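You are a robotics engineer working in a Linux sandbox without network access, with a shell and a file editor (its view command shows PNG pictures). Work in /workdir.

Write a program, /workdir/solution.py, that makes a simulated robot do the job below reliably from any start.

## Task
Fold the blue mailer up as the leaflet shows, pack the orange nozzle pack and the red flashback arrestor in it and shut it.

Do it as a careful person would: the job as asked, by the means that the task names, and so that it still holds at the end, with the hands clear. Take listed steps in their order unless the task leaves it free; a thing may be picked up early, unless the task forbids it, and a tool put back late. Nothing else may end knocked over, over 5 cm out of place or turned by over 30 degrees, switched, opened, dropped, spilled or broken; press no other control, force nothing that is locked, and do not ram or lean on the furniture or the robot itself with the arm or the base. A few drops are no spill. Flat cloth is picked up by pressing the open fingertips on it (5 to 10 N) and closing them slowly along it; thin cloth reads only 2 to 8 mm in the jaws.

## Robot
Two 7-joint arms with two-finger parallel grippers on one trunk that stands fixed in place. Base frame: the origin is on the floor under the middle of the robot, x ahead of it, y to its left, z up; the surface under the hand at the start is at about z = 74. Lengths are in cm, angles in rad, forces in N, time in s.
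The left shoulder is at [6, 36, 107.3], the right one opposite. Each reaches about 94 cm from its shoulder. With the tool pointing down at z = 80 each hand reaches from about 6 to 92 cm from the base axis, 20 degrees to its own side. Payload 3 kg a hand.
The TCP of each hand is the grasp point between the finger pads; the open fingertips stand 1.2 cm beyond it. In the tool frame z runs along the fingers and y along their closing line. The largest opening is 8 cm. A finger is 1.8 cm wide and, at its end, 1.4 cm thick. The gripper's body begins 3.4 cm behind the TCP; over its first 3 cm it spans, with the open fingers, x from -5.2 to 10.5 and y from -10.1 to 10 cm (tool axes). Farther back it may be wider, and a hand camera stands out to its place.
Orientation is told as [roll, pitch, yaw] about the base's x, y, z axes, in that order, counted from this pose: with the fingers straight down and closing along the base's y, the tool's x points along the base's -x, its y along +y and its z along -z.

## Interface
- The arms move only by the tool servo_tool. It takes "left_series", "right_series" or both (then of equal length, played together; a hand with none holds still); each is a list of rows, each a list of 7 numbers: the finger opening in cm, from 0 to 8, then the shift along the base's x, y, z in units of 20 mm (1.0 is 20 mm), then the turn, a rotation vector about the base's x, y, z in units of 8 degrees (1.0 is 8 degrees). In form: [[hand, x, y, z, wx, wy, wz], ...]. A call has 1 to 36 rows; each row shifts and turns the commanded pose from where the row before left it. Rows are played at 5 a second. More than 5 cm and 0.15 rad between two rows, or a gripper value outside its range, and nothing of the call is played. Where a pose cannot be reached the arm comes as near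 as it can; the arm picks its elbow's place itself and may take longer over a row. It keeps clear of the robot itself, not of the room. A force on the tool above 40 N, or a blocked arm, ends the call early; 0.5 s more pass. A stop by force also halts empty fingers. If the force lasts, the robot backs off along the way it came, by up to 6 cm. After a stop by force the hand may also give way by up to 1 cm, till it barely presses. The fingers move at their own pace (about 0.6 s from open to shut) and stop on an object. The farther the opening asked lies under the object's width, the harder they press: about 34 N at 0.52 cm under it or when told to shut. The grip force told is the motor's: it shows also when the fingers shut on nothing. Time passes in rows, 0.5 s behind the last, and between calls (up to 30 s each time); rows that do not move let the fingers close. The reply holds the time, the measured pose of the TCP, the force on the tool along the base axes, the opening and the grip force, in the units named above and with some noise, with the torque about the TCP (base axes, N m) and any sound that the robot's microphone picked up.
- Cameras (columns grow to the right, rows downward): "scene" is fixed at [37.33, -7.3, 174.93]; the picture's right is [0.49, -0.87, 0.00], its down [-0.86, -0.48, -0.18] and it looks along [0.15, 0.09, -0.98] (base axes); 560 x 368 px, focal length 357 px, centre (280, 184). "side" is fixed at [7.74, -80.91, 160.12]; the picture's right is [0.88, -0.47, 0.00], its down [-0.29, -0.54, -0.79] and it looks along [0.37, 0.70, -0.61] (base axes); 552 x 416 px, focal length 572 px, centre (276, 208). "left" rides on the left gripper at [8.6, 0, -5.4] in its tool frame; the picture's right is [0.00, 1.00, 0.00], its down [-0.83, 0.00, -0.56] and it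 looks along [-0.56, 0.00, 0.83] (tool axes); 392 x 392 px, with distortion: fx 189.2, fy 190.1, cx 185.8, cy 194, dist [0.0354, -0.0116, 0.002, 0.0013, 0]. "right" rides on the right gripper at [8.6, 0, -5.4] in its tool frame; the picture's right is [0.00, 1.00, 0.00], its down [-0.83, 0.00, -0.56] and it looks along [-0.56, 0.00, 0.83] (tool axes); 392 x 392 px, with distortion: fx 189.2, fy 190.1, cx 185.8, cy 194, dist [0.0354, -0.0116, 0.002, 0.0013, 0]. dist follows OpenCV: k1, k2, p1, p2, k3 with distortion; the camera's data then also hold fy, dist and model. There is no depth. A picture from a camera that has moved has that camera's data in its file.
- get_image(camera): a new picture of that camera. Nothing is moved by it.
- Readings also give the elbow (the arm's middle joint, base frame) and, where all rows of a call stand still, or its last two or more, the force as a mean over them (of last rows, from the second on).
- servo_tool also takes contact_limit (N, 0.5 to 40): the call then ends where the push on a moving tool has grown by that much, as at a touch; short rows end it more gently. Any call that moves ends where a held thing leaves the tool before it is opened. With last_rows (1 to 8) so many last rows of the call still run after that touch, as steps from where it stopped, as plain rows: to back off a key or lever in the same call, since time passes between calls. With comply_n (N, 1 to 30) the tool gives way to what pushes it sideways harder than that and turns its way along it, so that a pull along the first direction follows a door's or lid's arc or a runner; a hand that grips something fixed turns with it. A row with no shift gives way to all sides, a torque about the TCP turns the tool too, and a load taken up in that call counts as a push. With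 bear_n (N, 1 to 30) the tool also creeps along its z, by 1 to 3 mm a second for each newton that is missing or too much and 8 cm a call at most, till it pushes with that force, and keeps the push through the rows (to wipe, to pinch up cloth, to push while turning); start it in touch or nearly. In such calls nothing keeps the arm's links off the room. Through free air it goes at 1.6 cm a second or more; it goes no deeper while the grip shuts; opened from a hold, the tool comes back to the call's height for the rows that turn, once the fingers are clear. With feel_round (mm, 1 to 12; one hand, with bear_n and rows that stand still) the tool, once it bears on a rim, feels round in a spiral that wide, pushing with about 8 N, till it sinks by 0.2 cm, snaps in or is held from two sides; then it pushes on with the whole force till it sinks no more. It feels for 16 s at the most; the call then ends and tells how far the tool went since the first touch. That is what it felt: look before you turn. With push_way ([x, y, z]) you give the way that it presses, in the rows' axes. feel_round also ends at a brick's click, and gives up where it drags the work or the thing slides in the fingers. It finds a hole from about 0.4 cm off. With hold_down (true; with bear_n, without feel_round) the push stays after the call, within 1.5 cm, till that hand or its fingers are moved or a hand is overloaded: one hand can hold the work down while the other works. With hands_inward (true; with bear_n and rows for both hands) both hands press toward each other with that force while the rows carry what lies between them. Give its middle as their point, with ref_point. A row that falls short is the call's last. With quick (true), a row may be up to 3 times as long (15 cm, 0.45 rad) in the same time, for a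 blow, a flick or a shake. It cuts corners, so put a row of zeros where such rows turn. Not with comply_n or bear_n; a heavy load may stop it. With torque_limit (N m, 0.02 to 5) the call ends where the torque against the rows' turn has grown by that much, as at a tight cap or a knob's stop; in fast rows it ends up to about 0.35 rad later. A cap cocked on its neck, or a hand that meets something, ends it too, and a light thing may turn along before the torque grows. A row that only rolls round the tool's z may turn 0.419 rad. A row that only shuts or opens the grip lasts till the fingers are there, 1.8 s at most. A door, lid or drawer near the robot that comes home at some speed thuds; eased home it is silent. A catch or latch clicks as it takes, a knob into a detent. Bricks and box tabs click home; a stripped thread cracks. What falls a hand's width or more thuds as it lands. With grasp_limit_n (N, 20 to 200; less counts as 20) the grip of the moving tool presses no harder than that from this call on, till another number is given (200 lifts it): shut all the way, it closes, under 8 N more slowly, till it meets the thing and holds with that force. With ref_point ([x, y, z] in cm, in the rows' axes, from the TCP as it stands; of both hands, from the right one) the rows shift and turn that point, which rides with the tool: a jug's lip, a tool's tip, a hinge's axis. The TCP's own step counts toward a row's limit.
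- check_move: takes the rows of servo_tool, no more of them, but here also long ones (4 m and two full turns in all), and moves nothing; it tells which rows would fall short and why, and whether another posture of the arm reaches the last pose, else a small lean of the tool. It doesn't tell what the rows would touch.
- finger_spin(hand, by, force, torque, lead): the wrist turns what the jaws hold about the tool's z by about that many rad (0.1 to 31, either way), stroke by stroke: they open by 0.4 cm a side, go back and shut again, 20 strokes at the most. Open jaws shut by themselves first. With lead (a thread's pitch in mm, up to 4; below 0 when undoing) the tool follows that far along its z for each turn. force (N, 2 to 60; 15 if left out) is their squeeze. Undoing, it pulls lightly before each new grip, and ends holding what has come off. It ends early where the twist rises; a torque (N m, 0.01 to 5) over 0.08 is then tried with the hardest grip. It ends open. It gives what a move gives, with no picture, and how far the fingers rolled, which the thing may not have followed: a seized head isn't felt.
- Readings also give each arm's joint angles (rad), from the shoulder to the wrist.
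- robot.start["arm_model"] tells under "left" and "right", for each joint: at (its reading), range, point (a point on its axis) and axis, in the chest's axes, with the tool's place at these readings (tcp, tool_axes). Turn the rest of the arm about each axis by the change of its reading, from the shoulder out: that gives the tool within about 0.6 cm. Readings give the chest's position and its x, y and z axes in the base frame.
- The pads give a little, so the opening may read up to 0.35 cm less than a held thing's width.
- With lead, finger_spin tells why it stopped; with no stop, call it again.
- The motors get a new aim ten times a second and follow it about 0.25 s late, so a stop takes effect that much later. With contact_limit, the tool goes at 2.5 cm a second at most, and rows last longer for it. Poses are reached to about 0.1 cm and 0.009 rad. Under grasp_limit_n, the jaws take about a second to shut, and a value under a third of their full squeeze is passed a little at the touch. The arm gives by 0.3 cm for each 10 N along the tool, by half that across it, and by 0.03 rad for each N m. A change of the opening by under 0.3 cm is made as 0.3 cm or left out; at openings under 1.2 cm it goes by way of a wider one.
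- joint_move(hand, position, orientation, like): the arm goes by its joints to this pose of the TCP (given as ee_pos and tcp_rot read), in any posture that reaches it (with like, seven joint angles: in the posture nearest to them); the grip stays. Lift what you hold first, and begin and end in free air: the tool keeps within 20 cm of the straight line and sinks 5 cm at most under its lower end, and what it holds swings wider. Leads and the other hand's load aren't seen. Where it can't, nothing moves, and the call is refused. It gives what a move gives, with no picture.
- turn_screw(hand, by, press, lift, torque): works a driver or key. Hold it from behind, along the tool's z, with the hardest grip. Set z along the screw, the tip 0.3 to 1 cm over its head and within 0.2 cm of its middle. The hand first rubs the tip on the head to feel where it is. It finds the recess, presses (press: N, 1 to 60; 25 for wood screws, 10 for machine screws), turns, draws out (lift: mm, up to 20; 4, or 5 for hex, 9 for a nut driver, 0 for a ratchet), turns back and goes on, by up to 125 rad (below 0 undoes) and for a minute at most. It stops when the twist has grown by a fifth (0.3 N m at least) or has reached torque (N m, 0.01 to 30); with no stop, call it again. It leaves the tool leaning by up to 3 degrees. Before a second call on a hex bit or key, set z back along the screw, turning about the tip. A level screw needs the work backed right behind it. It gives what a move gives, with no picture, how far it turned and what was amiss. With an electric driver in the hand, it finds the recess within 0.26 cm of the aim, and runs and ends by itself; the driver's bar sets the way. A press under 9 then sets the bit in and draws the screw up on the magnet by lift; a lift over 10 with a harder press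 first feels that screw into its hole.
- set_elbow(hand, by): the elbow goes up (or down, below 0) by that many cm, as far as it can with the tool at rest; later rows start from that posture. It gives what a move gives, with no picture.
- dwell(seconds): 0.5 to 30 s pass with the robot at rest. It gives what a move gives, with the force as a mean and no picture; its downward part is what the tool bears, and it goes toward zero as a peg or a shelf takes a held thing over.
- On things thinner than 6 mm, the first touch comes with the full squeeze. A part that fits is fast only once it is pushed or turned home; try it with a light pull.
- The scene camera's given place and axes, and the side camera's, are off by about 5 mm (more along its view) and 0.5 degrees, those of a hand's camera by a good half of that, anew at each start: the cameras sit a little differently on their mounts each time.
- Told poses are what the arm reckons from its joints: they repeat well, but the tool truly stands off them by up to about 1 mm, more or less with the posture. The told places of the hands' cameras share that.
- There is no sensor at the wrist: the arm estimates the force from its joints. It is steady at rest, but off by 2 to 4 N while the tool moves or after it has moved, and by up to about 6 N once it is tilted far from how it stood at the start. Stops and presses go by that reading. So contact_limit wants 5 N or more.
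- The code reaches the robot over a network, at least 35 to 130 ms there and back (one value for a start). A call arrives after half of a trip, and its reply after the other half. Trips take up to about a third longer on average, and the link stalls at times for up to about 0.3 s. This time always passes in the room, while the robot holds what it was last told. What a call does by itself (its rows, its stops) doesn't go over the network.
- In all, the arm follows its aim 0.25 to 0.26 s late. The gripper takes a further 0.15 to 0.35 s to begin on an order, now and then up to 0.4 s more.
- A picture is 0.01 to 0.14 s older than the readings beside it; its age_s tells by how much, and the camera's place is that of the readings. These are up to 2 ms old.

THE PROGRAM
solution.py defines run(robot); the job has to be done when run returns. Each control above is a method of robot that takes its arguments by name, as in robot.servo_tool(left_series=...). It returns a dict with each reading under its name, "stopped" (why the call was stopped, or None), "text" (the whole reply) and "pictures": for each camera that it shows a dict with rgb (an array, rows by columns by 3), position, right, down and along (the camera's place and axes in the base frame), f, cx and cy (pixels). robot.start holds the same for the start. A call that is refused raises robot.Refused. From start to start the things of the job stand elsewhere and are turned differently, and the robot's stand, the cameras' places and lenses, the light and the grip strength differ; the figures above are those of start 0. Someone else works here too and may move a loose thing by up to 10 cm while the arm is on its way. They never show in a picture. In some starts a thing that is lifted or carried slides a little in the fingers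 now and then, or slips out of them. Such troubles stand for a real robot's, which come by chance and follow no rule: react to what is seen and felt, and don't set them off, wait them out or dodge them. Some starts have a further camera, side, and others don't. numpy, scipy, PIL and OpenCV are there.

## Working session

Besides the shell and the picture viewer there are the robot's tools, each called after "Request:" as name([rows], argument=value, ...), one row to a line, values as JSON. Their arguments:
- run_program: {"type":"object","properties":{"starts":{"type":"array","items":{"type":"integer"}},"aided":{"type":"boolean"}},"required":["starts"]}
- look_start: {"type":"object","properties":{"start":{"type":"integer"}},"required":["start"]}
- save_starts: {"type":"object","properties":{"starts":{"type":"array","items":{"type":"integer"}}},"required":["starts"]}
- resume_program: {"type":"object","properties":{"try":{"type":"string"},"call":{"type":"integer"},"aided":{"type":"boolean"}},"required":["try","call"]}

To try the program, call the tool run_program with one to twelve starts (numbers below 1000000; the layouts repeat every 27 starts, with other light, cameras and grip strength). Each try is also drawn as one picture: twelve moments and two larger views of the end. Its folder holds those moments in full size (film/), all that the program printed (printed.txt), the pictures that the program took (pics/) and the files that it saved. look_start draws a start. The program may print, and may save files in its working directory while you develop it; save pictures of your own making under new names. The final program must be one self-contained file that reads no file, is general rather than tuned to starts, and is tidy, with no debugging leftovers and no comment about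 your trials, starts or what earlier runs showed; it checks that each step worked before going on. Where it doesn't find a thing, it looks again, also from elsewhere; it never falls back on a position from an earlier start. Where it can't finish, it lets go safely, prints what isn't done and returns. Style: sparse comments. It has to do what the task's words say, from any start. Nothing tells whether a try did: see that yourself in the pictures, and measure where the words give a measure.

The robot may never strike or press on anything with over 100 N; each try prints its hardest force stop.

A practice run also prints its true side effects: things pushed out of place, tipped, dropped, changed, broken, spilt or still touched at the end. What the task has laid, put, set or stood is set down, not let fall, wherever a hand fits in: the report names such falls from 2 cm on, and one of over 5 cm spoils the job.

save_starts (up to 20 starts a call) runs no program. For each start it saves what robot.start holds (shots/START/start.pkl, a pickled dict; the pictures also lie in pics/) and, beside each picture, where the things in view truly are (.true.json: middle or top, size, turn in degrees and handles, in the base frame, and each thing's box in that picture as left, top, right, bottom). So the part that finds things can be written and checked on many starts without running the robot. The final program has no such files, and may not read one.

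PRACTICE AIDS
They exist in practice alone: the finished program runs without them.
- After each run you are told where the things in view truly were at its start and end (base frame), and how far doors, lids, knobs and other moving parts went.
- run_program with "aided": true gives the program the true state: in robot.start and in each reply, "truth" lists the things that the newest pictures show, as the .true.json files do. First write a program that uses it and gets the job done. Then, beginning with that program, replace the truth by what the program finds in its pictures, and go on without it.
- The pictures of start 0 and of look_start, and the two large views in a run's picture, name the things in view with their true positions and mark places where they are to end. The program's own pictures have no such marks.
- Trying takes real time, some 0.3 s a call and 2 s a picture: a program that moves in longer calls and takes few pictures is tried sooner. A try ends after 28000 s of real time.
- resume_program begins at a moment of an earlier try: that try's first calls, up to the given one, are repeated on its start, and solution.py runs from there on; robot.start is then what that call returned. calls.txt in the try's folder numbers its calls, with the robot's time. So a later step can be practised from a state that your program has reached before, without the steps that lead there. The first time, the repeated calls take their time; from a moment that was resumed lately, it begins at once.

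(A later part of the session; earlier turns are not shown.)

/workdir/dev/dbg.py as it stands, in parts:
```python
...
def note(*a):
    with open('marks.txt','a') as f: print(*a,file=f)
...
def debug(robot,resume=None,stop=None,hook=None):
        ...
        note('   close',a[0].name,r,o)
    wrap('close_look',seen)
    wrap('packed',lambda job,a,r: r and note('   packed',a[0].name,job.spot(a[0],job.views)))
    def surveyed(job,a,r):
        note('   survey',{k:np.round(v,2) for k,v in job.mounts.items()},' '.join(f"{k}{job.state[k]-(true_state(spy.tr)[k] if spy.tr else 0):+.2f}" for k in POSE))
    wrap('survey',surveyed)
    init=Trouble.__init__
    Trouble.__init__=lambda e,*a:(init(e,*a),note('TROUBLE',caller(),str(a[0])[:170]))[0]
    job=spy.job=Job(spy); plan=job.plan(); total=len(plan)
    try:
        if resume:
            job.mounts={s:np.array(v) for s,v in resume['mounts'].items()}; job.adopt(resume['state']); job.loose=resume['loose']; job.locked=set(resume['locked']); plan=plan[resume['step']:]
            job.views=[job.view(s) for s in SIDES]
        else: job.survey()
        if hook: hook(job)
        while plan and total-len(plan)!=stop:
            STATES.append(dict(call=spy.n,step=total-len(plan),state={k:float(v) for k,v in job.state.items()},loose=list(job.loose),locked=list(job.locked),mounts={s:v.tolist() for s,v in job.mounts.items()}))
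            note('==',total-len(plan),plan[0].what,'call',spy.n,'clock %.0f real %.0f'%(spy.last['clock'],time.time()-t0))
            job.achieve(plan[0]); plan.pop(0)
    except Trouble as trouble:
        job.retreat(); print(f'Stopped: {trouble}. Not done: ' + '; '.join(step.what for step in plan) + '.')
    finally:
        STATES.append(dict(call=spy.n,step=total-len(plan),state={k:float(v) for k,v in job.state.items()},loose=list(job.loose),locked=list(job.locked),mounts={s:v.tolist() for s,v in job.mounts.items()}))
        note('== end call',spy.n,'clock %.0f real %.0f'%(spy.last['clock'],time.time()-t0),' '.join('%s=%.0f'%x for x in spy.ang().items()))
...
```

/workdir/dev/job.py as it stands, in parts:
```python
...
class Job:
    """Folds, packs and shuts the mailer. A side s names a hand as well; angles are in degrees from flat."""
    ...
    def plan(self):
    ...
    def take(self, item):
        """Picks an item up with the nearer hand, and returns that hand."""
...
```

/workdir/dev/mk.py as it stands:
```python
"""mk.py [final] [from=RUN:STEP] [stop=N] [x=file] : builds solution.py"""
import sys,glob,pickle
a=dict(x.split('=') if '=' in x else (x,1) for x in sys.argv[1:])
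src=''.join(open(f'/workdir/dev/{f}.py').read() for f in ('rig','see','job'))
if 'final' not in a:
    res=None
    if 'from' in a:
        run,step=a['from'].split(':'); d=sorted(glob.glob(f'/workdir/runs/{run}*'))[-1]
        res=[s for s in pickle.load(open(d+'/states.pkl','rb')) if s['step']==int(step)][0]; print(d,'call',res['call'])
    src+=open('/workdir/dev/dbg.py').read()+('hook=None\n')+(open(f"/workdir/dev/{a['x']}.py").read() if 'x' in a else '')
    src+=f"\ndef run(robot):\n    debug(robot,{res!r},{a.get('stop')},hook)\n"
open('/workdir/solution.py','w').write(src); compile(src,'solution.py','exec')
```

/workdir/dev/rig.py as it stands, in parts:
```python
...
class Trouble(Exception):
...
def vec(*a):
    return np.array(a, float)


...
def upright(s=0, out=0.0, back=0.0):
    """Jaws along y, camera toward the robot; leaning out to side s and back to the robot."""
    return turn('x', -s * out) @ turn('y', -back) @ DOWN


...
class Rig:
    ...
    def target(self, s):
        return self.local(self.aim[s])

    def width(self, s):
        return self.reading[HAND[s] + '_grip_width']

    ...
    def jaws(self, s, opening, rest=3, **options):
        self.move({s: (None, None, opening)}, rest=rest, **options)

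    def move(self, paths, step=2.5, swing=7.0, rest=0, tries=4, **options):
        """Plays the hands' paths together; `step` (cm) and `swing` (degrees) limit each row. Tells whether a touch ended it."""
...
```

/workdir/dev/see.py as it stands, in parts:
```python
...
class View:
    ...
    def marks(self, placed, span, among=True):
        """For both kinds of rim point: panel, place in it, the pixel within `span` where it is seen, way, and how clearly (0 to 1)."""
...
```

```bash
cd /workdir; cat > dev/x3.py <<'E'
def hook(job):
    rng=np.random.default_rng(int(np.asarray(job.rig.robot.start['pictures']['scene']['rgb']).sum())); pack0=Job.pack; had=set()
    def pack(self,item):
        if item.name in had: return pack0(self,item)
        had.add(item.name); rig=self.rig; s=self.take(item); y=rng.uniform(6,11); note('DROP',item.name,y*s)
        rig.move({s:[(rig.target(s)[0]+vec(0,0,9.4),),(vec(-0.5,23*s,12),upright())]},step=2)
        f=(23-y)/19.5
        rig.move({s:(vec(-0.5+1.3*f,y*s,12-2*f),upright(s,-13*f))},step=2)
        rig.jaws(s,rig.width(s)+1,rest=4); rig.carrier=None
        raise Trouble('dropped')
    Job.pack=pack
E
python3 - <<'E'
p='/workdir/dev/dbg.py'; s=open(p).read()
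s=s.replace("job=spy.job=Job(spy); plan=job.plan(); total=len(plan)","job=spy.job=Job(spy); plan=job.plan(); total=len(plan)")
s=s.replace("        if hook: hook(job)\n","        if hook: hook(job); plan=job.plan()[total-len(plan):]\n")
open(p,'w').write(s)
E
python3 dev/mk.py x=x3
cat > dev/s2.sh <<'E'
#!/bin/bash
for d in /workdir/runs/$1*; do echo "#### ${d##*/}"; awk -v a="^== $2 " '$0~a{p=1} p' $d/marks.txt | grep -E "$3" | sed 's/stopped in row/STOP/; s/the force on the tool //; s/(the readings.*stop)//; s/; the commanded pose is now the measured one//; s/; the commanded.*line//' | cut -c1-150 | head -${4:-25}; done
E
chmod +x dev/s2.sh
```

```text
(no output)
```

Request:
run_program(starts=[161,162,163,164,165,166], aided=true)

```text
start 161: the program ran to its end; ended at 932 s after 419 calls; force stops 0; side effects: none; picture: runs/062_start161/film.png
truly, at the start (base frame, cm): blue mailer middle [52.5, -2.0, 74.1], turned -90.0 degrees; orange nozzle pack middle [61.6, 33.5, 74.9], turned -31.0 degrees; blue mailer inside top [52.9, -2.0, 74.3], turned -90.0 degrees; red flashback arrestor middle [62.3, -34.1, 75.0], turned -14.0 degrees; blue mailer left wall top middle [52.5, 14.5, 74.1], turned to 0.0 degrees (shut 90.0, open 0.0); blue mailer left outer wall middle [52.5, 11.0, 74.1], turned to 0.0 degrees (shut 90.0, open 0.0); blue mailer left inner wall middle [52.5, 17.9, 74.1], turned to 0.0 degrees (shut 90.0, open 0.0); blue mailer left front ear middle [43.3, 10.2, 74.1], turned to -0.0 degrees (shut 90.0, open 0.0); blue mailer left back ear middle [61.7, 10.2, 74.1], turned to 0.0 degrees (shut 90.0, open 0.0); blue mailer right inner wall middle [52.5, -21.9, 74.1], turned to 0.0 degrees (shut 90.0, open 0.0);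 blue mailer right wall top middle [52.5, -18.5, 74.1], turned to 0.0 degrees (shut 90.0, open 0.0); blue mailer right back ear middle [61.7, -14.2, 74.1], turned to 0.0 degrees (shut 90.0, open 0.0); blue mailer right outer wall middle [52.5, -15.0, 74.1], turned to 0.0 degrees (shut 90.0, open 0.0); blue mailer front wall middle [43.2, -2.0, 74.1], turned to 0.0 degrees (shut 90.0, open 0.0); blue mailer right lid wing middle [71.0, -13.0, 74.1], turned to 0.0 degrees (shut 90.0, open 0.0); blue mailer back wall middle [61.8, -2.0, 74.1], turned to -0.0 degrees (shut 90.0, open 0.0)
truly, at the end (base frame, cm): blue mailer middle [53.0, -1.2, 74.1], turned -91.0 degrees; orange nozzle pack middle [61.6, 33.5, 74.9], turned -31.0 degrees; blue mailer inside top [53.4, -1.2, 74.3], turned -91.0 degrees; red flashback arrestor middle [62.3, -34.1, 75.0], turned -14.0 degrees; blue mailer right lid wing middle [63.6, -12.3, 85.3], turned to -0.0 degrees (shut 90.0, open 0.0); blue mailer left lid wing middle [63.8, 9.8, 85.3], turned to -0.3 degrees (shut 90.0, open 0.0); blue mailer left inner wall middle [53.1, 9.6, 80.6], turned to 73.0 degrees (shut 90.0, open 0.0); blue mailer left wall top middle [53.1, 12.6, 79.5], turned to 39.1 degrees (shut 90.0, open 0.0); blue mailer left front ear middle [49.4, 8.4, 77.4], turned to 89.5 degrees (shut 90.0, open 0.0); blue mailer right front ear middle [49.2, -10.5, 77.4], turned to 93.4 degrees (shut 90.0, open 0.0); blue mailer tuck flap middle [68.8, -1.3, 92.3], turned to -0.0 degrees (shut 90.0, open 0.0); blue mailer left outer wall middle [53.1, 10.6, 76.6], turned to 51.7 degrees (shut 90.0, open 0.0); blue mailer right inner wall middle [52.8, -21.1, 74.2], turned to 0.2 degrees (shut 90.0, open 0.0); blue mailer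 right back ear middle [56.8, -10.5, 77.5], turned to 94.5 degrees (shut 90.0, open 0.0); blue mailer left back ear middle [57.0, 8.4, 77.6], turned to 87.8 degrees (shut 90.0, open 0.0); blue mailer right wall top middle [52.8, -17.7, 74.2], turned to 0.1 degrees (shut 90.0, open 0.0)
truly, parts that move: blue mailer left wall top turns from 90 (shut) to 0 (open) degrees: 0 at the start, -0.5 to 70.7 on the way, 39.1 at the end; blue mailer left outer wall turns from 90 (shut) to 0 (open) degrees: 0 at the start, 0 to 90.7 on the way, 51.7 at the end; blue mailer left inner wall turns from 90 (shut) to 0 (open) degrees: 0 at the start, 0 to 123.1 on the way, 73 at the end; blue mailer left front ear turns from 90 (shut) to 0 (open) degrees: -0 at the start, -14.4 to 165.3 on the way, 89.5 at the end; blue mailer left back ear turns from 90 (shut) to 0 (open) degrees: 0 at the start, -47.7 to 171.3 on the way, 87.8 at the end; blue mailer right inner wall turns from 90 (shut) to 0 (open) degrees: 0 at the start, 0 to 0.5 on the way, 0.2 at the end; blue mailer right wall top turns from 90 (shut) to 0 (open) degrees: 0 at the start, -0.4 to 0.3 on the way, 0.1 at the end; blue mailer right back ear turns from 90 (shut) to 0 (open) degrees: 0 at the start, -27.1 to 164.9 on the way, 94.5 at the end
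Stopped: could not fold and lock the left side. Not done: fold and lock the left side; fold and lock the right side; pack the nozzle pack; pack the flashback arrestor; fold the wings and the tuck flap; lower the lid; shut the lid.

start 162: the program ran to its end; ended at 1101 s after 492 calls; force stops 1, the hardest at 40 N; side effects: none; picture: runs/062_start162/film.png
truly, at the start (base frame, cm): blue mailer middle [47.5, 8.0, 74.1], turned -90.0 degrees; orange nozzle pack middle [52.2, 41.3, 74.9], turned 89.0 degrees; blue mailer inside top [47.9, 8.0, 74.3], turned -90.0 degrees; red flashback arrestor middle [57.6, -24.7, 75.0], turned -64.0 degrees; blue mailer right back ear middle [56.7, -4.2, 74.1], turned to 0.0 degrees (shut 90.0, open 0.0); blue mailer right lid wing middle [66.0, -3.0, 74.1], turned to 0.0 degrees (shut 90.0, open 0.0); blue mailer left inner wall middle [47.5, 27.9, 74.1], turned to 0.0 degrees (shut 90.0, open 0.0); blue mailer right inner wall middle [47.5, -11.9, 74.1], turned to 0.0 degrees (shut 90.0, open 0.0); blue mailer left wall top middle [47.5, 24.5, 74.1], turned to 0.0 degrees (shut 90.0, open 0.0); blue mailer right wall top middle [47.5, -8.5, 74.1], turned to 0.0 degrees (shut 90.0, open 0.0); blue mailer left outer wall middle [47.5, 21.0, 74.1], turned to 0.0 degrees (shut 90.0, open 0.0); blue mailer right outer wall middle [47.5, -5.0, 74.1], turned to 0.0 degrees (shut 90.0, open 0.0); blue mailer left back ear middle [56.7, 20.2, 74.1], turned to 0.0 degrees (shut 90.0, open 0.0); blue mailer left front ear middle [38.3, 20.2, 74.1], turned to -0.0 degrees (shut 90.0, open 0.0); blue mailer back wall middle [56.8, 8.0, 74.1], turned to -0.0 degrees (shut 90.0, open 0.0); blue mailer lid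 middle [65.9, 8.0, 74.1], turned to -0.0 degrees (shut 90.0, open 0.0)
truly, at the end (base frame, cm): blue mailer middle [49.6, 7.6, 74.1], turned -88.0 degrees; orange nozzle pack middle [52.2, 41.3, 74.9], turned 89.0 degrees; blue mailer inside top [50.0, 7.6, 74.3], turned -88.0 degrees; red flashback arrestor middle [57.6, -24.7, 75.0], turned -64.0 degrees; blue mailer left lid wing middle [59.8, 19.0, 85.4], turned to -0.5 degrees (shut 90.0, open 0.0); blue mailer right lid wing middle [60.6, -3.0, 85.4], turned to -0.0 degrees (shut 90.0, open 0.0); blue mailer left inner wall middle [49.1, 18.3, 80.6], turned to 73.4 degrees (shut 90.0, open 0.0); blue mailer left wall top middle [49.0, 21.3, 79.5], turned to 38.9 degrees (shut 90.0, open 0.0); blue mailer right front ear middle [46.2, -1.8, 77.5], turned to 94.4 degrees (shut 90.0, open 0.0); blue mailer tuck flap middle [65.1, 8.2, 92.5], turned to -0.0 degrees (shut 90.0, open 0.0); blue mailer left front ear middle [45.4, 16.9, 77.5], turned to 89.5 degrees (shut 90.0, open 0.0); blue mailer left outer wall middle [49.1, 19.4, 76.6], turned to 51.7 degrees (shut 90.0, open 0.0); blue mailer left back ear middle [53.1, 17.4, 77.6], turned to 87.1 degrees (shut 90.0, open 0.0); blue mailer right inner wall middle [50.3, -12.3, 74.2], turned to 0.2 degrees (shut 90.0, open 0.0); blue mailer right back ear middle [53.9, -1.5, 77.6], turned to 94.8 degrees (shut 90.0, open 0.0); blue mailer right wall top middle [50.2, -8.9, 74.2], turned to -0.0 degrees (shut 90.0, open 0.0)
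truly, parts that move: blue mailer right back ear turns from 90 (shut) to 0 (open) degrees: 0 at the start, -17.5 to 165.8 on the way, 94.8 at the end; blue mailer right lid wing turns from 90 (shut) to 0 (open) degrees: 0 at the start, 0 to 0 on the way, -0 at the end; blue mailer left inner wall turns from 90 (shut) to 0 (open) degrees: 0 at the start, 0 to 122.4 on the way, 73.4 at the end; blue mailer right inner wall turns from 90 (shut) to 0 (open) degrees: 0 at the start, 0 to 0.6 on the way, 0.2 at the end; blue mailer left wall top turns from 90 (shut) to 0 (open) degrees: 0 at the start, -0.5 to 71.3 on the way, 38.9 at the end; blue mailer right wall top turns from 90 (shut) to 0 (open) degrees: 0 at the start, -0.5 to 0.3 on the way, -0 at the end; blue mailer left outer wall turns from 90 (shut) to 0 (open) degrees: 0 at the start, -0.1 to 90.7 on the way, 51.7 at the end; blue mailer right outer wall turns from 90 (shut) to 0 (open) degrees: 0 at the start, 0 to 11.6 on the way, 0.5 at the end
Stopped: could not fold and lock the left side. Not done: fold and lock the left side; fold and lock the right side; pack the nozzle pack; pack the flashback arrestor; fold the wings and the tuck flap; lower the lid; shut the lid.

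start 163: the program ran to its end; ended at 653 s after 347 calls; force stops 0; side effects: arrestor was dropped, not set down; red flashback arrestor was let fall 9 cm into its place; picture: runs/062_start163/film.png
truly, at the start (base frame, cm): blue mailer middle [52.5, 3.0, 74.1], turned -90.0 degrees; orange nozzle pack middle [58.3, 38.3, 74.9], turned 61.0 degrees; blue mailer inside top [52.9, 3.0, 74.3], turned -90.0 degrees; red flashback arrestor middle [61.6, -29.1, 75.0], turned 119.0 degrees; blue mailer left inner wall middle [52.5, 22.9, 74.1], turned to 0.0 degrees (shut 90.0, open 0.0); blue mailer left back ear middle [61.7, 15.3, 74.1], turned to 0.0 degrees (shut 90.0, open 0.0); blue mailer left wall top middle [52.5, 19.5, 74.1], turned to 0.0 degrees (shut 90.0, open 0.0); blue mailer left outer wall middle [52.5, 16.0, 74.1], turned to 0.0 degrees (shut 90.0, open 0.0); blue mailer left lid wing middle [71.0, 14.1, 74.1], turned to 0.0 degrees (shut 90.0, open 0.0); blue mailer right back ear middle [61.7, -9.2, 74.1], turned to 0.0 degrees (shut 90.0, open 0.0); blue mailer left front ear middle [43.3, 15.3, 74.1], turned to -0.0 degrees (shut 90.0, open 0.0); blue mailer right inner wall middle [52.5, -16.9, 74.1], turned to 0.0 degrees (shut 90.0, open 0.0); blue mailer right wall top middle [52.5, -13.5, 74.1], turned to 0.0 degrees (shut 90.0, open 0.0); blue mailer right lid wing middle [71.0, -8.0, 74.1], turned to 0.0 degrees (shut 90.0, open 0.0); blue mailer right outer wall middle [52.5, -10.0, 74.1], turned to 0.0 degrees (shut 90.0, open 0.0); blue mailer back wall middle [61.8, 3.0, 74.1], turned to -0.0 degrees (shut 90.0, open 0.0)
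truly, at the end (base frame, cm): blue mailer middle [53.8, -0.3, 74.1], turned -90.0 degrees; orange nozzle pack middle [54.6, -4.8, 75.2], turned -2.0 degrees; blue mailer inside top [54.2, -0.3, 74.3], turned -90.0 degrees; red flashback arrestor middle [53.6, -8.1, 75.3], turned 180.0 degrees; blue mailer left lid wing middle [64.7, 10.7, 84.4], turned to -1.1 degrees (shut 90.0, open 0.0); blue mailer right lid wing middle [64.6, -11.3, 84.4], turned to -1.4 degrees (shut 90.0, open 0.0); blue mailer left wall top middle [53.8, 9.3, 80.5], turned to 89.2 degrees (shut 90.0, open 0.0); blue mailer right wall top middle [53.7, -9.8, 80.5], turned to 89.2 degrees (shut 90.0, open 0.0); blue mailer left front ear middle [50.4, 9.3, 77.2], turned to 89.5 degrees (shut 90.0, open 0.0); blue mailer right front ear middle [50.3, -9.7, 77.2], turned to 89.5 degrees (shut 90.0, open 0.0); blue mailer left outer wall middle [53.8, 9.6, 77.3], turned to 89.6 degrees (shut 90.0, open 0.0); blue mailer right outer wall middle [53.7, -10.1, 77.3], turned to 89.6 degrees (shut 90.0, open 0.0); blue mailer left inner wall middle [53.8, 8.9, 77.4], turned to 90.1 degrees (shut 90.0, open 0.0); blue mailer right inner wall middle [53.7, -9.4, 77.4], turned to 90.1 degrees (shut 90.0, open 0.0); blue mailer left back ear middle [57.3, 9.2, 77.2], turned to 89.5 degrees (shut 90.0, open 0.0); blue mailer right back ear middle [57.2, -9.8, 77.2], turned to 89.5 degrees (shut 90.0, open 0.0)
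truly, parts that move: blue mailer left inner wall turns from 90 (shut) to 0 (open) degrees: 0 at the start, 0 to 101.1 on the way, 90.1 at the end; blue mailer left back ear turns from 90 (shut) to 0 (open) degrees: 0 at the start, -77.8 to 164.2 on the way, 89.5 at the end; blue mailer left wall top turns from 90 (shut) to 0 (open) degrees: 0 at the start, -0.5 to 98.8 on the way, 89.2 at the end; blue mailer left outer wall turns from 90 (shut) to 0 (open) degrees: 0 at the start, 0 to 90.6 on the way, 89.6 at the end; blue mailer left lid wing turns from 90 (shut) to 0 (open) degrees: 0 at the start, -2.7 to 12.7 on the way, -1.1 at the end; blue mailer right back ear turns from 90 (shut) to 0 (open) degrees: 0 at the start, -77.8 to 162.6 on the way, 89.5 at the end; blue mailer left front ear turns from 90 (shut) to 0 (open) degrees: -0 at the start, -12 to 165.4 on the way, 89.5 at the end; blue mailer right inner wall turns from 90 (shut) to 0 (open) degrees: 0 at the start, 0 to 107.3 on the way, 90.1 at the end
Stopped: could not pack the flashback arrestor. Not done: pack the flashback arrestor; fold the wings and the tuck flap; lower the lid; shut the lid.

start 164: the program ran to its end; ended at 854 s after 392 calls; force stops 5, the hardest at 40 N; side effects: nozzle pack was dropped, not set down; orange nozzle pack was let fall 6 cm into its place; picture: runs/062_start164/film.png
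truly, at the start (base frame, cm): blue mailer middle [52.5, -2.0, 74.1], turned -90.0 degrees; orange nozzle pack middle [61.8, 35.2, 74.9], turned -107.0 degrees; blue mailer inside top [52.9, -2.0, 74.3], turned -90.0 degrees; red flashback arrestor middle [59.9, -30.4, 75.0], turned -170.0 degrees; blue mailer right back ear middle [61.7, -14.2, 74.1], turned to 0.0 degrees (shut 90.0, open 0.0); blue mailer right inner wall middle [52.5, -21.9, 74.1], turned to 0.0 degrees (shut 90.0, open 0.0); blue mailer right wall top middle [52.5, -18.5, 74.1], turned to 0.0 degrees (shut 90.0, open 0.0); blue mailer right lid wing middle [71.0, -13.0, 74.1], turned to 0.0 degrees (shut 90.0, open 0.0); blue mailer right outer wall middle [52.5, -15.0, 74.1], turned to 0.0 degrees (shut 90.0, open 0.0); blue mailer back wall middle [61.8, -2.0, 74.1], turned to -0.0 degrees (shut 90.0, open 0.0); blue mailer lid middle [70.9, -2.0, 74.1], turned to -0.0 degrees (shut 90.0, open 0.0); blue mailer right front ear middle [43.3, -14.2, 74.1], turned to -0.0 degrees (shut 90.0, open 0.0); blue mailer left inner wall middle [52.5, 17.9, 74.1], turned to 0.0 degrees (shut 90.0, open 0.0); blue mailer left wall top middle [52.5, 14.5, 74.1], turned to 0.0 degrees (shut 90.0, open 0.0); blue mailer left outer wall middle [52.5, 11.0, 74.1], turned to 0.0 degrees (shut 90.0, open 0.0); blue mailer left back ear middle [61.7, 10.3, 74.1], turned to 0.0 degrees (shut 90.0, open 0.0)
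truly, at the end (base frame, cm): blue mailer middle [52.4, 0.3, 74.1], turned -89.0 degrees; orange nozzle pack middle [52.5, 5.0, 75.2], turned -177.0 degrees; blue mailer inside top [52.8, 0.4, 74.3], turned -89.0 degrees; red flashback arrestor middle [52.0, -3.5, 75.3], turned 179.0 degrees; blue mailer right wall top middle [52.5, -9.2, 80.5], turned to 87.3 degrees (shut 90.0, open 0.0); blue mailer left wall top middle [52.2, 9.9, 80.5], turned to 87.3 degrees (shut 90.0, open 0.0); blue mailer right outer wall middle [52.5, -9.5, 77.3], turned to 89.6 degrees (shut 90.0, open 0.0); blue mailer left outer wall middle [52.2, 10.2, 77.3], turned to 89.6 degrees (shut 90.0, open 0.0); blue mailer right lid wing middle [52.5, -7.8, 78.0], turned to 103.1 degrees (shut 90.0, open 0.0); blue mailer left lid wing middle [52.3, 8.5, 78.0], turned to 103.2 degrees (shut 90.0, open 0.0); blue mailer right inner wall middle [52.5, -8.8, 77.4], turned to 92.0 degrees (shut 90.0, open 0.0); blue mailer left back ear middle [55.6, 9.9, 77.1], turned to 89.6 degrees (shut 90.0, open 0.0); blue mailer left inner wall middle [52.2, 9.5, 77.4], turned to 92.1 degrees (shut 90.0, open 0.0); blue mailer right back ear middle [55.9, -9.1, 77.1], turned to 89.6 degrees (shut 90.0, open 0.0); blue mailer right front ear middle [49.1, -9.2, 77.2], turned to 89.5 degrees (shut 90.0, open 0.0); blue mailer left front ear middle [48.8, 9.8, 77.2], turned to 89.5 degrees (shut 90.0, open 0.0)
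truly, parts that move: blue mailer right back ear turns from 90 (shut) to 0 (open) degrees: 0 at the start, -78.2 to 165.2 on the way, 89.6 at the end; blue mailer right inner wall turns from 90 (shut) to 0 (open) degrees: 0 at the start, 0 to 113.8 on the way, 92 at the end; blue mailer right wall top turns from 90 (shut) to 0 (open) degrees: 0 at the start, -0.5 to 99.2 on the way, 87.3 at the end; blue mailer right lid wing turns from 90 (shut) to 0 (open) degrees: 0 at the start, -4.4 to 172 on the way, 103.1 at the end; blue mailer right outer wall turns from 90 (shut) to 0 (open) degrees: 0 at the start, -0.2 to 90.6 on the way, 89.6 at the end; blue mailer back wall turns from 90 (shut) to 0 (open) degrees: -0 at the start, -0 to 161 on the way, 90.8 at the end; blue mailer lid turns from 90 (shut) to 0 (open) degrees: -0 at the start, -66.2 to 90.7 on the way, 90.7 at the end; blue mailer right front ear turns from 90 (shut) to 0 (open) degrees: -0 at the start, -11.5 to 166.1 on the way, 89.5 at the end

start 165: the program ran to its end; ended at 925 s after 425 calls; force stops 0; side effects: none; picture: runs/062_start165/film.png
truly, at the start (base frame, cm): blue mailer middle [47.5, 8.0, 74.1], turned -90.0 degrees; orange nozzle pack middle [55.3, 45.9, 74.9], turned 146.0 degrees; blue mailer inside top [47.9, 8.0, 74.3], turned -90.0 degrees; red flashback arrestor middle [54.7, -21.5, 75.0], turned -62.0 degrees; blue mailer right wall top middle [47.5, -8.5, 74.1], turned to 0.0 degrees (shut 90.0, open 0.0); blue mailer right inner wall middle [47.5, -11.9, 74.1], turned to 0.0 degrees (shut 90.0, open 0.0); blue mailer right outer wall middle [47.5, -5.0, 74.1], turned to 0.0 degrees (shut 90.0, open 0.0); blue mailer right back ear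 middle [56.7, -4.2, 74.1], turned to 0.0 degrees (shut 90.0, open 0.0); blue mailer left inner wall middle [47.5, 27.9, 74.1], turned to 0.0 degrees (shut 90.0, open 0.0); blue mailer left wall top middle [47.5, 24.5, 74.1], turned to 0.0 degrees (shut 90.0, open 0.0); blue mailer right front ear middle [38.3, -4.2, 74.1], turned to -0.0 degrees (shut 90.0, open 0.0); blue mailer left outer wall middle [47.5, 21.0, 74.1], turned to 0.0 degrees (shut 90.0, open 0.0); blue mailer left back ear middle [56.7, 20.3, 74.1], turned to 0.0 degrees (shut 90.0, open 0.0); blue mailer right lid wing middle [66.0, -3.0, 74.1], turned to 0.0 degrees (shut 90.0, open 0.0); blue mailer back wall middle [56.8, 8.0, 74.1], turned to -0.0 degrees (shut 90.0, open 0.0); blue mailer left front ear middle [38.3, 20.3, 74.1], turned to -0.0 degrees (shut 90.0, open 0.0)
truly, at the end (base frame, cm): blue mailer middle [49.7, 8.7, 74.1], turned -87.0 degrees; orange nozzle pack middle [55.3, 45.9, 74.9], turned 146.0 degrees; blue mailer inside top [50.1, 8.7, 74.3], turned -87.0 degrees; red flashback arrestor middle [54.8, -25.7, 75.0], turned -62.0 degrees; blue mailer left lid wing middle [59.7, 20.3, 85.3], turned to 5.2 degrees (shut 90.0, open 0.0); blue mailer left inner wall middle [49.1, 19.4, 80.6], turned to 72.4 degrees (shut 90.0, open 0.0); blue mailer left wall top middle [49.0, 22.4, 79.4], turned to 40.3 degrees (shut 90.0, open 0.0); blue mailer right lid wing middle [61.0, -1.8, 85.1], turned to -0.0 degrees (shut 90.0, open 0.0); blue mailer right front ear middle [46.4, -0.8, 77.4], turned to 94.1 degrees (shut 90.0, open 0.0); blue mailer left front ear middle [45.5, 18.0, 77.4], turned to 89.5 degrees (shut 90.0, open 0.0); blue mailer left outer wall middle [49.1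, 20.5, 76.6], turned to 51.7 degrees (shut 90.0, open 0.0); blue mailer tuck flap middle [65.9, 9.5, 91.9], turned to -0.1 degrees (shut 90.0, open 0.0); blue mailer left back ear middle [53.0, 18.5, 77.5], turned to 87.9 degrees (shut 90.0, open 0.0); blue mailer right inner wall middle [50.7, -11.2, 74.3], turned to 0.2 degrees (shut 90.0, open 0.0); blue mailer right back ear middle [53.9, -0.5, 77.5], turned to 92.7 degrees (shut 90.0, open 0.0); blue mailer right wall top middle [50.5, -7.8, 74.2], turned to 0.2 degrees (shut 90.0, open 0.0)
truly, parts that move: blue mailer right wall top turns from 90 (shut) to 0 (open) degrees: 0 at the start, -0.5 to 0.3 on the way, 0.2 at the end; blue mailer right inner wall turns from 90 (shut) to 0 (open) degrees: 0 at the start, 0 to 0.5 on the way, 0.2 at the end; blue mailer right outer wall turns from 90 (shut) to 0 (open) degrees: 0 at the start, 0 to 11.1 on the way, 0.5 at the end; blue mailer right back ear turns from 90 (shut) to 0 (open) degrees: 0 at the start, -33 to 164.2 on the way, 92.7 at the end; blue mailer left inner wall turns from 90 (shut) to 0 (open) degrees: 0 at the start, 0 to 122.3 on the way, 72.4 at the end; blue mailer left wall top turns from 90 (shut) to 0 (open) degrees: 0 at the start, -0.5 to 72.5 on the way, 40.3 at the end; blue mailer right front ear turns from 90 (shut) to 0 (open) degrees: -0 at the start, -13.3 to 164.5 on the way, 94.1 at the end; blue mailer left outer wall turns from 90 (shut) to 0 (open) degrees: 0 at the start, 0 to 90.7 on the way, 51.7 at the end
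Stopped: could not fold and lock the left side. Not done: fold and lock the left side; fold and lock the right side; pack the nozzle pack; pack the flashback arrestor; fold the wings and the tuck flap; lower the lid; shut the lid.

start 166: the program ran to its end; ended at 447 s after 224 calls; force stops 3, the hardest at 45 N; side effects: none; picture: runs/062_start166/film.png
truly, at the start (base frame, cm): blue mailer middle [52.5, 8.0, 74.1], turned -90.0 degrees; orange nozzle pack middle [59.8, 42.4, 74.9], turned 6.0 degrees; blue mailer inside top [52.9, 8.0, 74.3], turned -90.0 degrees; red flashback arrestor middle [60.8, -25.4, 75.0], turned 156.0 degrees; blue mailer right inner wall middle [52.5, -11.9, 74.1], turned to 0.0 degrees (shut 90.0, open 0.0); blue mailer right wall top middle [52.5, -8.5, 74.1], turned to 0.0 degrees (shut 90.0, open 0.0); blue mailer right back ear middle [61.7, -4.2, 74.1], turned to 0.0 degrees (shut 90.0, open 0.0); blue mailer right outer wall middle [52.5, -5.0, 74.1], turned to 0.0 degrees (shut 90.0, open 0.0); blue mailer right lid wing middle [71.0, -3.0, 74.1], turned to 0.0 degrees (shut 90.0, open 0.0); blue mailer right front ear middle [43.3, -4.2, 74.1], turned to -0.0 degrees (shut 90.0, open 0.0); blue mailer left inner wall middle [52.5, 27.9, 74.1], turned to 0.0 degrees (shut 90.0, open 0.0); blue mailer left wall top middle [52.5, 24.5, 74.1], turned to 0.0 degrees (shut 90.0, open 0.0); blue mailer back wall middle [61.8, 8.0, 74.1], turned to -0.0 degrees (shut 90.0, open 0.0); blue mailer left outer wall middle [52.5, 21.0, 74.1], turned to 0.0 degrees (shut 90.0, open 0.0); blue mailer left back ear middle [61.7, 20.3, 74.1], turned to 0.0 degrees (shut 90.0, open 0.0); blue mailer lid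 middle [70.9, 8.0, 74.1], turned to -0.0 degrees (shut 90.0, open 0.0)
truly, at the end (base frame, cm): blue mailer middle [49.8, 7.3, 74.1], turned -86.0 degrees; orange nozzle pack middle [59.8, 42.4, 74.9], turned 6.0 degrees; blue mailer inside top [50.2, 7.3, 74.3], turned -86.0 degrees; red flashback arrestor middle [60.8, -25.4, 75.0], turned 156.0 degrees; blue mailer left lid wing middle [59.7, 19.1, 85.4], turned to -0.3 degrees (shut 90.0, open 0.0); blue mailer right lid wing middle [61.2, -3.0, 85.4], turned to 0.0 degrees (shut 90.0, open 0.0); blue mailer tuck flap middle [65.3, 8.4, 92.6], turned to -0.2 degrees (shut 90.0, open 0.0); blue mailer left inner wall middle [48.4, 27.2, 74.3], turned to -0.0 degrees (shut 90.0, open 0.0); blue mailer left front ear middle [40.2, 18.9, 75.6], turned to 0.2 degrees (shut 90.0, open 0.0); blue mailer right front ear middle [41.9, -5.5, 75.6], turned to 0.1 degrees (shut 90.0, open 0.0); blue mailer left wall top middle [48.6, 23.7, 74.2], turned to -0.0 degrees (shut 90.0, open 0.0); blue mailer left back ear middle [56.2, 20.0, 77.0], turned to -12.0 degrees (shut 90.0, open 0.0); blue mailer lid middle [60.4, 8.0, 85.3], turned to -23.6 degrees (shut 90.0, open 0.0); blue mailer right inner wall middle [51.2, -12.6, 74.3], turned to -0.0 degrees (shut 90.0, open 0.0); blue mailer left outer wall middle [48.9, 20.3, 74.2], turned to 0.6 degrees (shut 90.0, open 0.0); blue mailer right wall top middle [50.9, -9.1, 74.2], turned to 0.2 degrees (shut 90.0, open 0.0)
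truly, parts that move: blue mailer right inner wall turns from 90 (shut) to 0 (open) degrees: 0 at the start, 0 to 0 on the way, -0 at the end; blue mailer right wall top turns from 90 (shut) to 0 (open) degrees: 0 at the start, 0 to 0.3 on the way, 0.2 at the end; blue mailer right back ear turns from 90 (shut) to 0 (open) degrees: 0 at the start, -12 to 0 on the way, -12 at the end; blue mailer right outer wall turns from 90 (shut) to 0 (open) degrees: 0 at the start, 0 to 1.1 on the way, 0.6 at the end; blue mailer right lid wing turns from 90 (shut) to 0 (open) degrees: 0 at the start, -0.1 to 0.1 on the way, 0 at the end; blue mailer right front ear turns from 90 (shut) to 0 (open) degrees: -0 at the start, -0 to 0.1 on the way, 0.1 at the end; blue mailer left inner wall turns from 90 (shut) to 0 (open) degrees: 0 at the start, 0 to 0 on the way, -0 at the end; blue mailer left wall top turns from 90 (shut) to 0 (open) degrees: 0 at the start, -0.1 to 0 on the way, -0 at the end
Stopped: could not fold the back wall up. Not done: fold the back wall up; fold the front wall up; fold the left ears in; fold the right ears in; fold and lock the left side; fold and lock the right side; pack the nozzle pack; pack the flashback arrestor; fold the wings and the tuck flap; lower the lid; shut the lid.
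```

```bash
cd /workdir; dev/s2.sh 062 7 "DROP|TROUBLE|NOTE|jaws.*(ora|red)|set_down.*t0|slide.*(ora|red)|packed|== end|shut.*(Lid|ora|red)" 26
```

```text
#### 062_start161
#### 062_start162
#### 062_start163
DROP nozzle pack 6.64967733090912
TROUBLE - dropped
   packed nozzle pack [0.99 7.09 1.29]
   packed nozzle pack [0.99 7.09 1.29]
DROP flashback arrestor -8.858321824984301
TROUBLE - dropped
   packed nozzle pack [0.99 7.09 0.16]
[218] slide_away:965 NOTE STOP 11 (right hand): changed by as much as was asked; the commanded pose now lies on the row's li Lid=-81
[220] slide_away:966 @53.8,-21.5,4.2 y4 t26 ora[0.6 2.  2.2] y3 t26 red[ 0.4 -7.4 -2.4] y-179 t94
TROUBLE close_look:956 lost sight of the flashback arrestor
   packed nozzle pack [ 0.75 -5.54 -3.05]
   packed nozzle pack [ 0.75 -5.54 -3.05]
TROUBLE find:615 could not find the flashback arrestor
   packed nozzle pack [ 0.71 -5.58  1.09]
   packed nozzle pack [ 0.71 -5.58  1.09]
TROUBLE find:615 could not find the flashback arrestor
   packed nozzle pack [ 0.79 -5.48 -2.76]
   packed nozzle pack [ 0.79 -5.48 -2.76]
TROUBLE find:615 could not find the flashback arrestor
   packed nozzle pack [ 0.86 -5.65 -2.19]
   packed nozzle pack [ 0.86 -5.65 -2.19]
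TROUBLE find:615 could not find the flashback arrestor
TROUBLE - could not pack the flashback arrestor
== end call 347 clock 653 real 742 F=90 B=89 Lid=-48 T=-0 lFe=90 lBe=90 lO=90 lT=89 lI=90 lW=-1 rFe=90 rBe=90 rO=90 rT=89 rI=90 rW=-1
#### 062_start164
DROP nozzle pack 7.503814031055333
TROUBLE - dropped
   packed nozzle pack [1.11 5.38 1.42]
   packed nozzle pack [1.11 5.38 1.42]
DROP flashback arrestor -10.670052661147366
TROUBLE - dropped
   packed nozzle pack [1.11 5.3  2.19]
[248] slide_away:964 NOTE STOP 19 (right hand): passed its limit at 40 N ; the command Lid=-38 @52.1,-1.9,-0.1 y2
TROUBLE slide_away:964 STOP 19 (right hand): passed its limit at 40 N 
   packed nozzle pack [1.05 5.29 2.85]
[278] slide_away:965 NOTE STOP 12 (right hand): changed by as much as was asked; the commanded pose now lies on the row's li rW=-1 @52.4,-0.3,-0.1 y3
[280] slide_away:966 NOTE STOP 17 (right hand): passed its limit at 40 N ; the command red[ -0.7 -15.1   0.9] y-179 t0
TROUBLE slide_away:966 STOP 17 (right hand): passed its limit at 40 N 
   packed nozzle pack [1.12 5.25 3.17]
[297] slide_away:965 NOTE STOP 12 (right hand): changed by as much as was asked; the commanded pose now lies on the row's li
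[299] slide_away:966 red[  0.4 -33.4   0.8] y-180 t0
[315] set_down:1006 red[ 0.3 -4.   1.2] y-177 t0
   packed flashback arrestor [  0.91  -4.48 -11.71]
   packed nozzle pack [1.1  5.23 3.16]
   packed flashback arrestor [  0.91  -4.48 -11.71]
[351] squeeze_wing:1085 NOTE STOP 30 (right hand): the held thing left the tool g0.57/1.40 rW=155
   packed nozzle pack [0.59 5.13 0.96]
   packed flashback arrestor [  0.31  -4.22 -14.57]
   packed nozzle pack [-0.72  4.2  18.03]
   packed flashback arrestor [ -0.34  -3.56 -26.79]
[380] shut:1167 Lid=58 T=67
#### 062_start165
#### 062_start166
```

```bash
cd /workdir; for s in 161 162; do echo "## $s"; awk '/^== 1/{p=1} p' runs/062_start$s/marks.txt | grep -v has_moved| sed 's/stopped in row/STOP/; s/the force on the tool //; s/(the readings.*stop)//; s/; the commanded pose is now the measured one//; s/; the commanded.*line//' | cut -c1-150 | grep -v -E "pinch|close|slide" | head -62; done
```

```text
## 161
== 1 fold the back wall up call 40 clock 78 real 74
[47] scoop_lid:745 Lid=18
[49] scoop_lid:748 B=44 Lid=38 lW=11
[51] back_wall:760 B=135 Lid=-41 lW=-2
[52] back_wall:763 NOTE STOP 10 (left hand): changed by as much as was asked; the commanded pose now lies on the row's lin B=148 Lid=-53 lBe=-38
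[55] back_wall:765 B=88 Lid=-31 lBe=-22 rBe=-22
[59] tilt:771 F=57 B=92 Lid=-68 @49.4,-2.0,5.2 y2 t58
[61] tilt:771 F=28 Lid=-39 @51.6,-2.0,2.8 y2 t28
[62] lift_off:635 B=89 @51.3,-2.1,2.8 y2 t27
[63] tilt:771 Lid=-36 @52.8,-2.2,0.0 y3
[64] lift_off:635 B=92 lW=-4
[65] back_wall:779 B=83 Lid=-31 lW=-0
[66] draw_back:639 B=79
   look:587 share 0.93 n2 2.3s x+0.01 y-0.12 yaw-0.04 B79(79) Lid47(47) F27(27)
[79] back_wall:760 B=133 Lid=-38
[80] back_wall:763 NOTE STOP 12 (left hand): changed by as much as was asked; the commanded pose now lies on the row's lin B=151 Lid=-55 lBe=-48
[83] back_wall:765 B=86 Lid=-27 lBe=-27 rBe=-27
[85] back_wall:779 B=82
   look:587 share 0.92 n2 2.1s x+0.14 y-0.09 yaw+0.00 B82(82) Lid56(55) F27(27)
== 2 fold the front wall up call 89 clock 202 real 207
[97] front_wall:793 F=65 @53.3,-2.2,-0.1 y5
[98] front_wall:794 F=128
[99] front_wall:795 F=141 lFe=-12 rFe=-12
[101] front_wall:797 F=84 lFe=-1 rFe=-1
   look:587 share 0.93 n2 1.5s x+0.06 y-0.08 yaw-0.22 B81(81) Lid55(55) F84(84)
== 3 fold the left ears in call 105 clock 242 real 244
[113] ears:827 F=88 lFe=165
[115] ears:830 lFe=95
[117] ears:827 lBe=107
[118] ears:827 B=90 lBe=171
[119] ears:828 lBe=165
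[120] ears:830 lBe=95
   look:587 share 0.90 n2 1.7s x+0.04 y-0.15 yaw-0.12 B80(88) Lid52(59) F82(88)
== 4 fold the right ears in call 124 clock 302 real 305
[128] hold_down:627 F=82 B=80
[132] ears:827 F=86 rFe=165
[134] ears:830 rFe=94
[136] ears:827 B=83 rBe=103
[137] ears:827 B=88 rBe=165
[139] ears:830 rBe=95
   look:587 share 0.85 n2 1.8s x-0.01 y-0.09 yaw-0.35 B81(88) Lid53(60) F82(86)
== 5 fold and lock the left side call 143 clock 360 real 365
[152] raise_side:872 rO=12 @53.2,-2.5,2.0 y4 t12
[154] raise_side:874 lO=28 lT=11 lI=10 rO=1 @53.3,-2.4,0.0 y4
[155] raise_side:875 lO=48
[156] raise_side:876 lFe=98 lO=91 lT=35
[157] raise_side:877 lT=41
[158] side:930 lFe=95 lBe=92 lI=91
[159] lock_side:898 g3.07/0.28 lBe=89 lT=38 lI=110
[160] lock_side:900 g2.53/0.28 lI=112 @53.3,-2.1,0.0 y5
[161] lock_side:901 g2.30/0.28 lT=41
[162] lock_side:904 g1.45/0.28 lFe=90 lT=53 lI=117
[163] lock_side:907 g1.20/0.28 B=82 lI=123
[164] lock_side:904 g0.88/0.28 lT=60 lI=120
[165] lock_side:909 g1.51/0.28 lT=56
[166] lock_side:911 g1.50/0.28 lT=62 lI=112
[167] lock_side:912 g0.90/0.28 lI=116
[168] lock_side:913 g1.53/0.28
[169] lock_side:914 g1.52/0.28 lT=70 lI=104
[170] lock_side:909 g1.53/0.28 lT=60 lI=113
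[171] lock_side:911 g1.52/0.28 lT=64 lI=110
[172] lock_side:912 g0.91/0.28 lI=114
## 162
== 1 fold the back wall up call 42 clock 83 real 76
[43] park:539 Lid=18
[51] scoop_lid:748 B=44 Lid=38 lW=12
[53] back_wall:760 B=136 Lid=-43 lBe=-3 lW=-2
[54] back_wall:763 NOTE STOP 9 (left hand): changed by as much as was asked B=147 Lid=-52 lBe=-31
[57] back_wall:765 B=91 Lid=-35 lBe=-17 rBe=-17
[61] tilt:771 F=58 Lid=-70 @44.2,8.0,5.2 y2 t59
[63] tilt:771 F=28 Lid=-42 @46.4,8.1,2.9 y2 t28
[64] lift_off:635 Lid=-37 @46.0,7.9,2.8 y2 t27
[65] tilt:771 @47.5,7.9,0.0 y2
[67] back_wall:779 B=84 Lid=-32
[68] draw_back:639 B=78 lW=1 @47.5,8.0,-0.1 y4
   look:587 share 0.92 n2 2.2s x-0.06 y+0.03 yaw-0.02 B78(78) Lid45(45) F28(28)
[81] back_wall:760 B=133 Lid=-38
[82] back_wall:763 NOTE STOP 8 (left hand): changed by as much as was asked B=144 Lid=-49 lBe=-25
[85] back_wall:765 B=84 Lid=-26 lBe=-17
[87] back_wall:779 B=79
   look:587 share 0.92 n2 2.2s x-0.04 y+0.04 yaw-0.05 B79(78) Lid53(53) F27(28)
[98] square_up:686 B=75 @49.1,8.1,-0.1 y4
   look:587 share 0.91 n2 1.0s x-0.00 y+0.07 yaw-0.73 B75(75) Lid50(49) F28(28)
[112] back_wall:760 B=134 Lid=-38
[113] back_wall:763 NOTE STOP 8 (left hand): changed by as much as was asked B=144 Lid=-48 lBe=-23
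[116] back_wall:765 B=85 Lid=-26 lBe=-17
[118] back_wall:779 B=79
   look:587 share 0.90 n2 2.1s x-0.04 y+0.00 yaw-0.18 B79(79) Lid54(54) F28(28)
[128] hold_down:631 @49.4,8.0,-0.1 y4
   look:587 share 0.91 n2 1.0s x-0.03 y+0.08 yaw-0.19 B78(78) Lid54(53) F28(28)
[143] back_wall:760 B=132 Lid=-37
[144] back_wall:763 NOTE STOP 10 (left hand): changed by as much as was asked; the commanded pose now lies on the row's lin B=146 Lid=-51 lBe=-30
[147] back_wall:765 B=86 Lid=-27 lBe=-17
[149] back_wall:779 B=79
   look:587 share 0.89 n2 2.1s x+0.02 y+0.07 yaw-0.53 B79(79) Lid54(53) F28(28)
[163] back_wall:760 B=132 Lid=-37
[164] back_wall:763 NOTE STOP 10 (left hand): changed by as much as was asked; the commanded pose now lies on the row's lin B=147 Lid=-51 lBe=-32
[167] back_wall:765 B=84 Lid=-25 lBe=-18
[169] back_wall:779 B=80
   look:587 share 0.89 n2 2.1s x-0.04 y+0.02 yaw-0.02 B81(80) Lid57(56) F27(28)
== 2 fold the front wall up call 173 clock 382 real 384
[181] front_wall:793 F=63 @50.0,8.1,-0.1 y5
[182] front_wall:794 F=126
[183] front_wall:795 F=139 lFe=-9 rFe=-9
[185] front_wall:797 F=83 lFe=-1 rFe=-1
   look:587 share 0.90 n2 1.4s x-0.02 y+0.04 yaw-0.24 B80(80) Lid56(56) F83(83)
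== 3 fold the left ears in call 189 clock 421 real 427
[197] ears:827 F=88 lFe=165
[199] ears:830 F=82 lFe=96
[201] ears:827 lBe=106
[202] ears:827 B=88 lBe=164
[204] ears:830 lBe=95
   look:587 share 0.85 n2 1.3s x-0.00 y+0.04 yaw-0.03 B79(88) Lid54(62) F82(82) lFe98(96)
== 4 fold the right ears in call 208 clock 480 real 491
[212] hold_down:627 B=79
[216] ears:827 F=86 rFe=166
[218] ears:830 rFe=95
[220] ears:827 B=84 rBe=106
[221] ears:827 B=89 rBe=166
[223] ears:830 rBe=96
   look:587 share 0.81 n2 1.6s x-0.07 y+0.08 yaw-0.34 B80(89) Lid55(63) F81(86) lFe99(96)
== 5 fold and lock the left side call 227 clock 541 real 579
[236] raise_side:872 rO=12 @50.0,7.6,1.9 y4 t12
[238] raise_side:874 lO=26 lT=12 lI=11 rO=1 @50.0,7.8,0.0 y4
[239] raise_side:875 lO=39 lT=22
```

```bash
cd /workdir; for s in 166; do echo "## $s"; cat runs/062_start$s/marks.txt | grep -v has_moved| sed 's/stopped in row/STOP/; s/the force on the tool //; s/(the readings.*stop)//; s/; the commanded pose is now the measured one//; s/; the commanded.*line//' | cut -c1-150 | grep -v -E "close|slide" | head -62; done
```

```text
## 166
[0] start @52.5,8.0,-0.1 y0 ora[ 7.3 34.4  0.8] y6 t0 red[  8.3 -33.4   0.9] y156 t0
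   survey:567 share 0.63 n2 0.6s x-0.53 y-0.16 yaw+0.18 
   survey:572 share 0.47 n4 0.6s x+0.04 y-0.45 yaw+0.16 
   survey {1: array([ 0.43, -0.18, -1.1 , -0.03,  0.07,  0.01]), -1: array([ 0.14,  0.31,  0.07, -0.15, -0.15,  0.27])} x+0.02 y-0.02 yaw-0.13
== 0 lift the lid off the table call 6 clock 6 real 7
[18] prime_back_wall:721 NOTE STOP 8 (right hand): passed its limit at 40 N ; the commande @51.6,7.8,-0.1 y1
   look:587 share 0.90 n2 1.0s x-0.05 y-0.13 yaw+0.02 B1(-0) Lid0(0)
[37] prime_back_wall:721 B=31 Lid=52 lW=6
[38] prime_back_wall:722 B=7 lW=1
   look:587 share 0.80 n2 1.0s x-0.05 y-0.08 yaw-0.44 B8(7) Lid29(60)
== 1 fold the back wall up call 42 clock 82 real 76
[50] scoop_lid:747 Lid=21
[51] scoop_lid:748 B=39 Lid=45 lW=12
[52] pinch:651 NOTE STOP 1 (right hand): passed its limit at 40 N ; the commande g0.26/8.00 B=46 Lid=23 lW=-1 @49.7,7.6,0.2 y4 t2
[53] pinch:651 g0.26/7.97
[54] pinch:651 g0.26/7.97 B=53 Lid=18
[55] back_wall:760 NOTE STOP 15 (left hand): passed its limit at 45 N ; the commande B=82 Lid=14 @48.5,7.5,0.0 y6
[56] back_wall:760 lW=-3
TROUBLE back_wall:760 STOP 15 (left hand): passed its limit at 45 N 
[57] retreat:697 B=73 Lid=21 lW=2
[58] draw_back:639 B=36 Lid=16
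   look:587 share 0.95 n2 2.1s x+0.00 y-0.04 yaw-0.26 B37(36) Lid52(52) F2(1)
[74] scoop_lid:748 B=59 Lid=19
[75] pinch:651 g0.26/8.00 B=69 Lid=2
[76] back_wall:760 B=132 Lid=-35
[77] back_wall:763 NOTE STOP 10 (left hand): changed by as much as was asked; the commanded pose now lies on the row's lin B=144 Lid=-47 lBe=-22
[80] back_wall:765 B=85 Lid=-27 lBe=-12 lW=-1 rBe=-12
[84] tilt:771 F=59 B=88 Lid=-66 @45.4,7.2,5.3 y7 t59
[86] tilt:771 F=30 Lid=-39 @47.6,7.4,3.1 y6 t30
[87] lift_off:635 Lid=-36 @47.2,7.2,3.0 y7 t29
[88] tilt:771 Lid=-30 @48.7,7.3,0.0 y7
[90] back_wall:779 B=82
[91] draw_back:639 B=76 @48.7,7.4,-0.1 y9
   look:587 share 0.93 n2 2.3s x-0.04 y-0.02 yaw+0.02 B77(76) Lid46(45) F29(30)
[101] square_up:686 @48.9,7.4,-0.1 y7
   look:587 share 0.93 n2 1.1s x+0.01 y-0.07 yaw-0.33 B75(74) Lid44(43) F30(30)
[114] pinch:651 g0.26/8.00
[115] back_wall:760 B=133 Lid=-37
[116] back_wall:763 NOTE STOP 9 (left hand): changed by as much as was asked B=144 Lid=-49 lBe=-23
[119] back_wall:765 B=85 Lid=-27 lBe=-12
[120] lift_off:635 @49.0,7.1,0.0 y7
[121] back_wall:779 B=79
   look:587 share 0.91 n2 2.1s x-0.04 y-0.03 yaw-0.00 B78(78) Lid52(52) F29(30)
[132] square_up:686 @49.3,7.2,-0.1 y6
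   look:587 share 0.93 n2 1.1s x-0.02 y-0.12 yaw+0.27 B77(77) Lid52(52) F30(30)
[145] pinch:651 g0.26/8.00
[146] back_wall:760 B=133 Lid=-37
[147] back_wall:763 NOTE STOP 8 (left hand): changed by as much as was asked B=144 Lid=-48 lBe=-22
[150] back_wall:765 B=85 Lid=-26 lBe=-12
[152] back_wall:779 B=79
   look:587 share 0.92 n2 2.0s x+0.02 y-0.11 yaw+0.13 B79(78) Lid53(53) F29(30)
   look:587 share 0.91 n2 1.1s x-0.05 y-0.10 yaw+0.36 B77(77) Lid52(52) F30(30)
[176] pinch:651 g0.26/8.00
[177] back_wall:760 B=133 Lid=-37
[178] back_wall:763 NOTE STOP 9 (left hand): changed by as much as was asked B=144 Lid=-48 lBe=-23
[181] back_wall:765 B=83 Lid=-24 lBe=-12
[183] back_wall:779 B=79
   look:587 share 0.92 n2 1.9s x+0.04 y-0.08 yaw-0.43 B80(79) Lid55(55) F29(29)
[193] hold_down:631 @49.6,7.2,-0.1 y6
[194] square_up:686 @49.8,7.3,-0.1 y4
   look:587 share 0.92 n2 1.0s x-0.03 y-0.02 yaw-0.30 B78(78) Lid54(54) F29(29)
[207] pinch:651 g0.26/8.00
```

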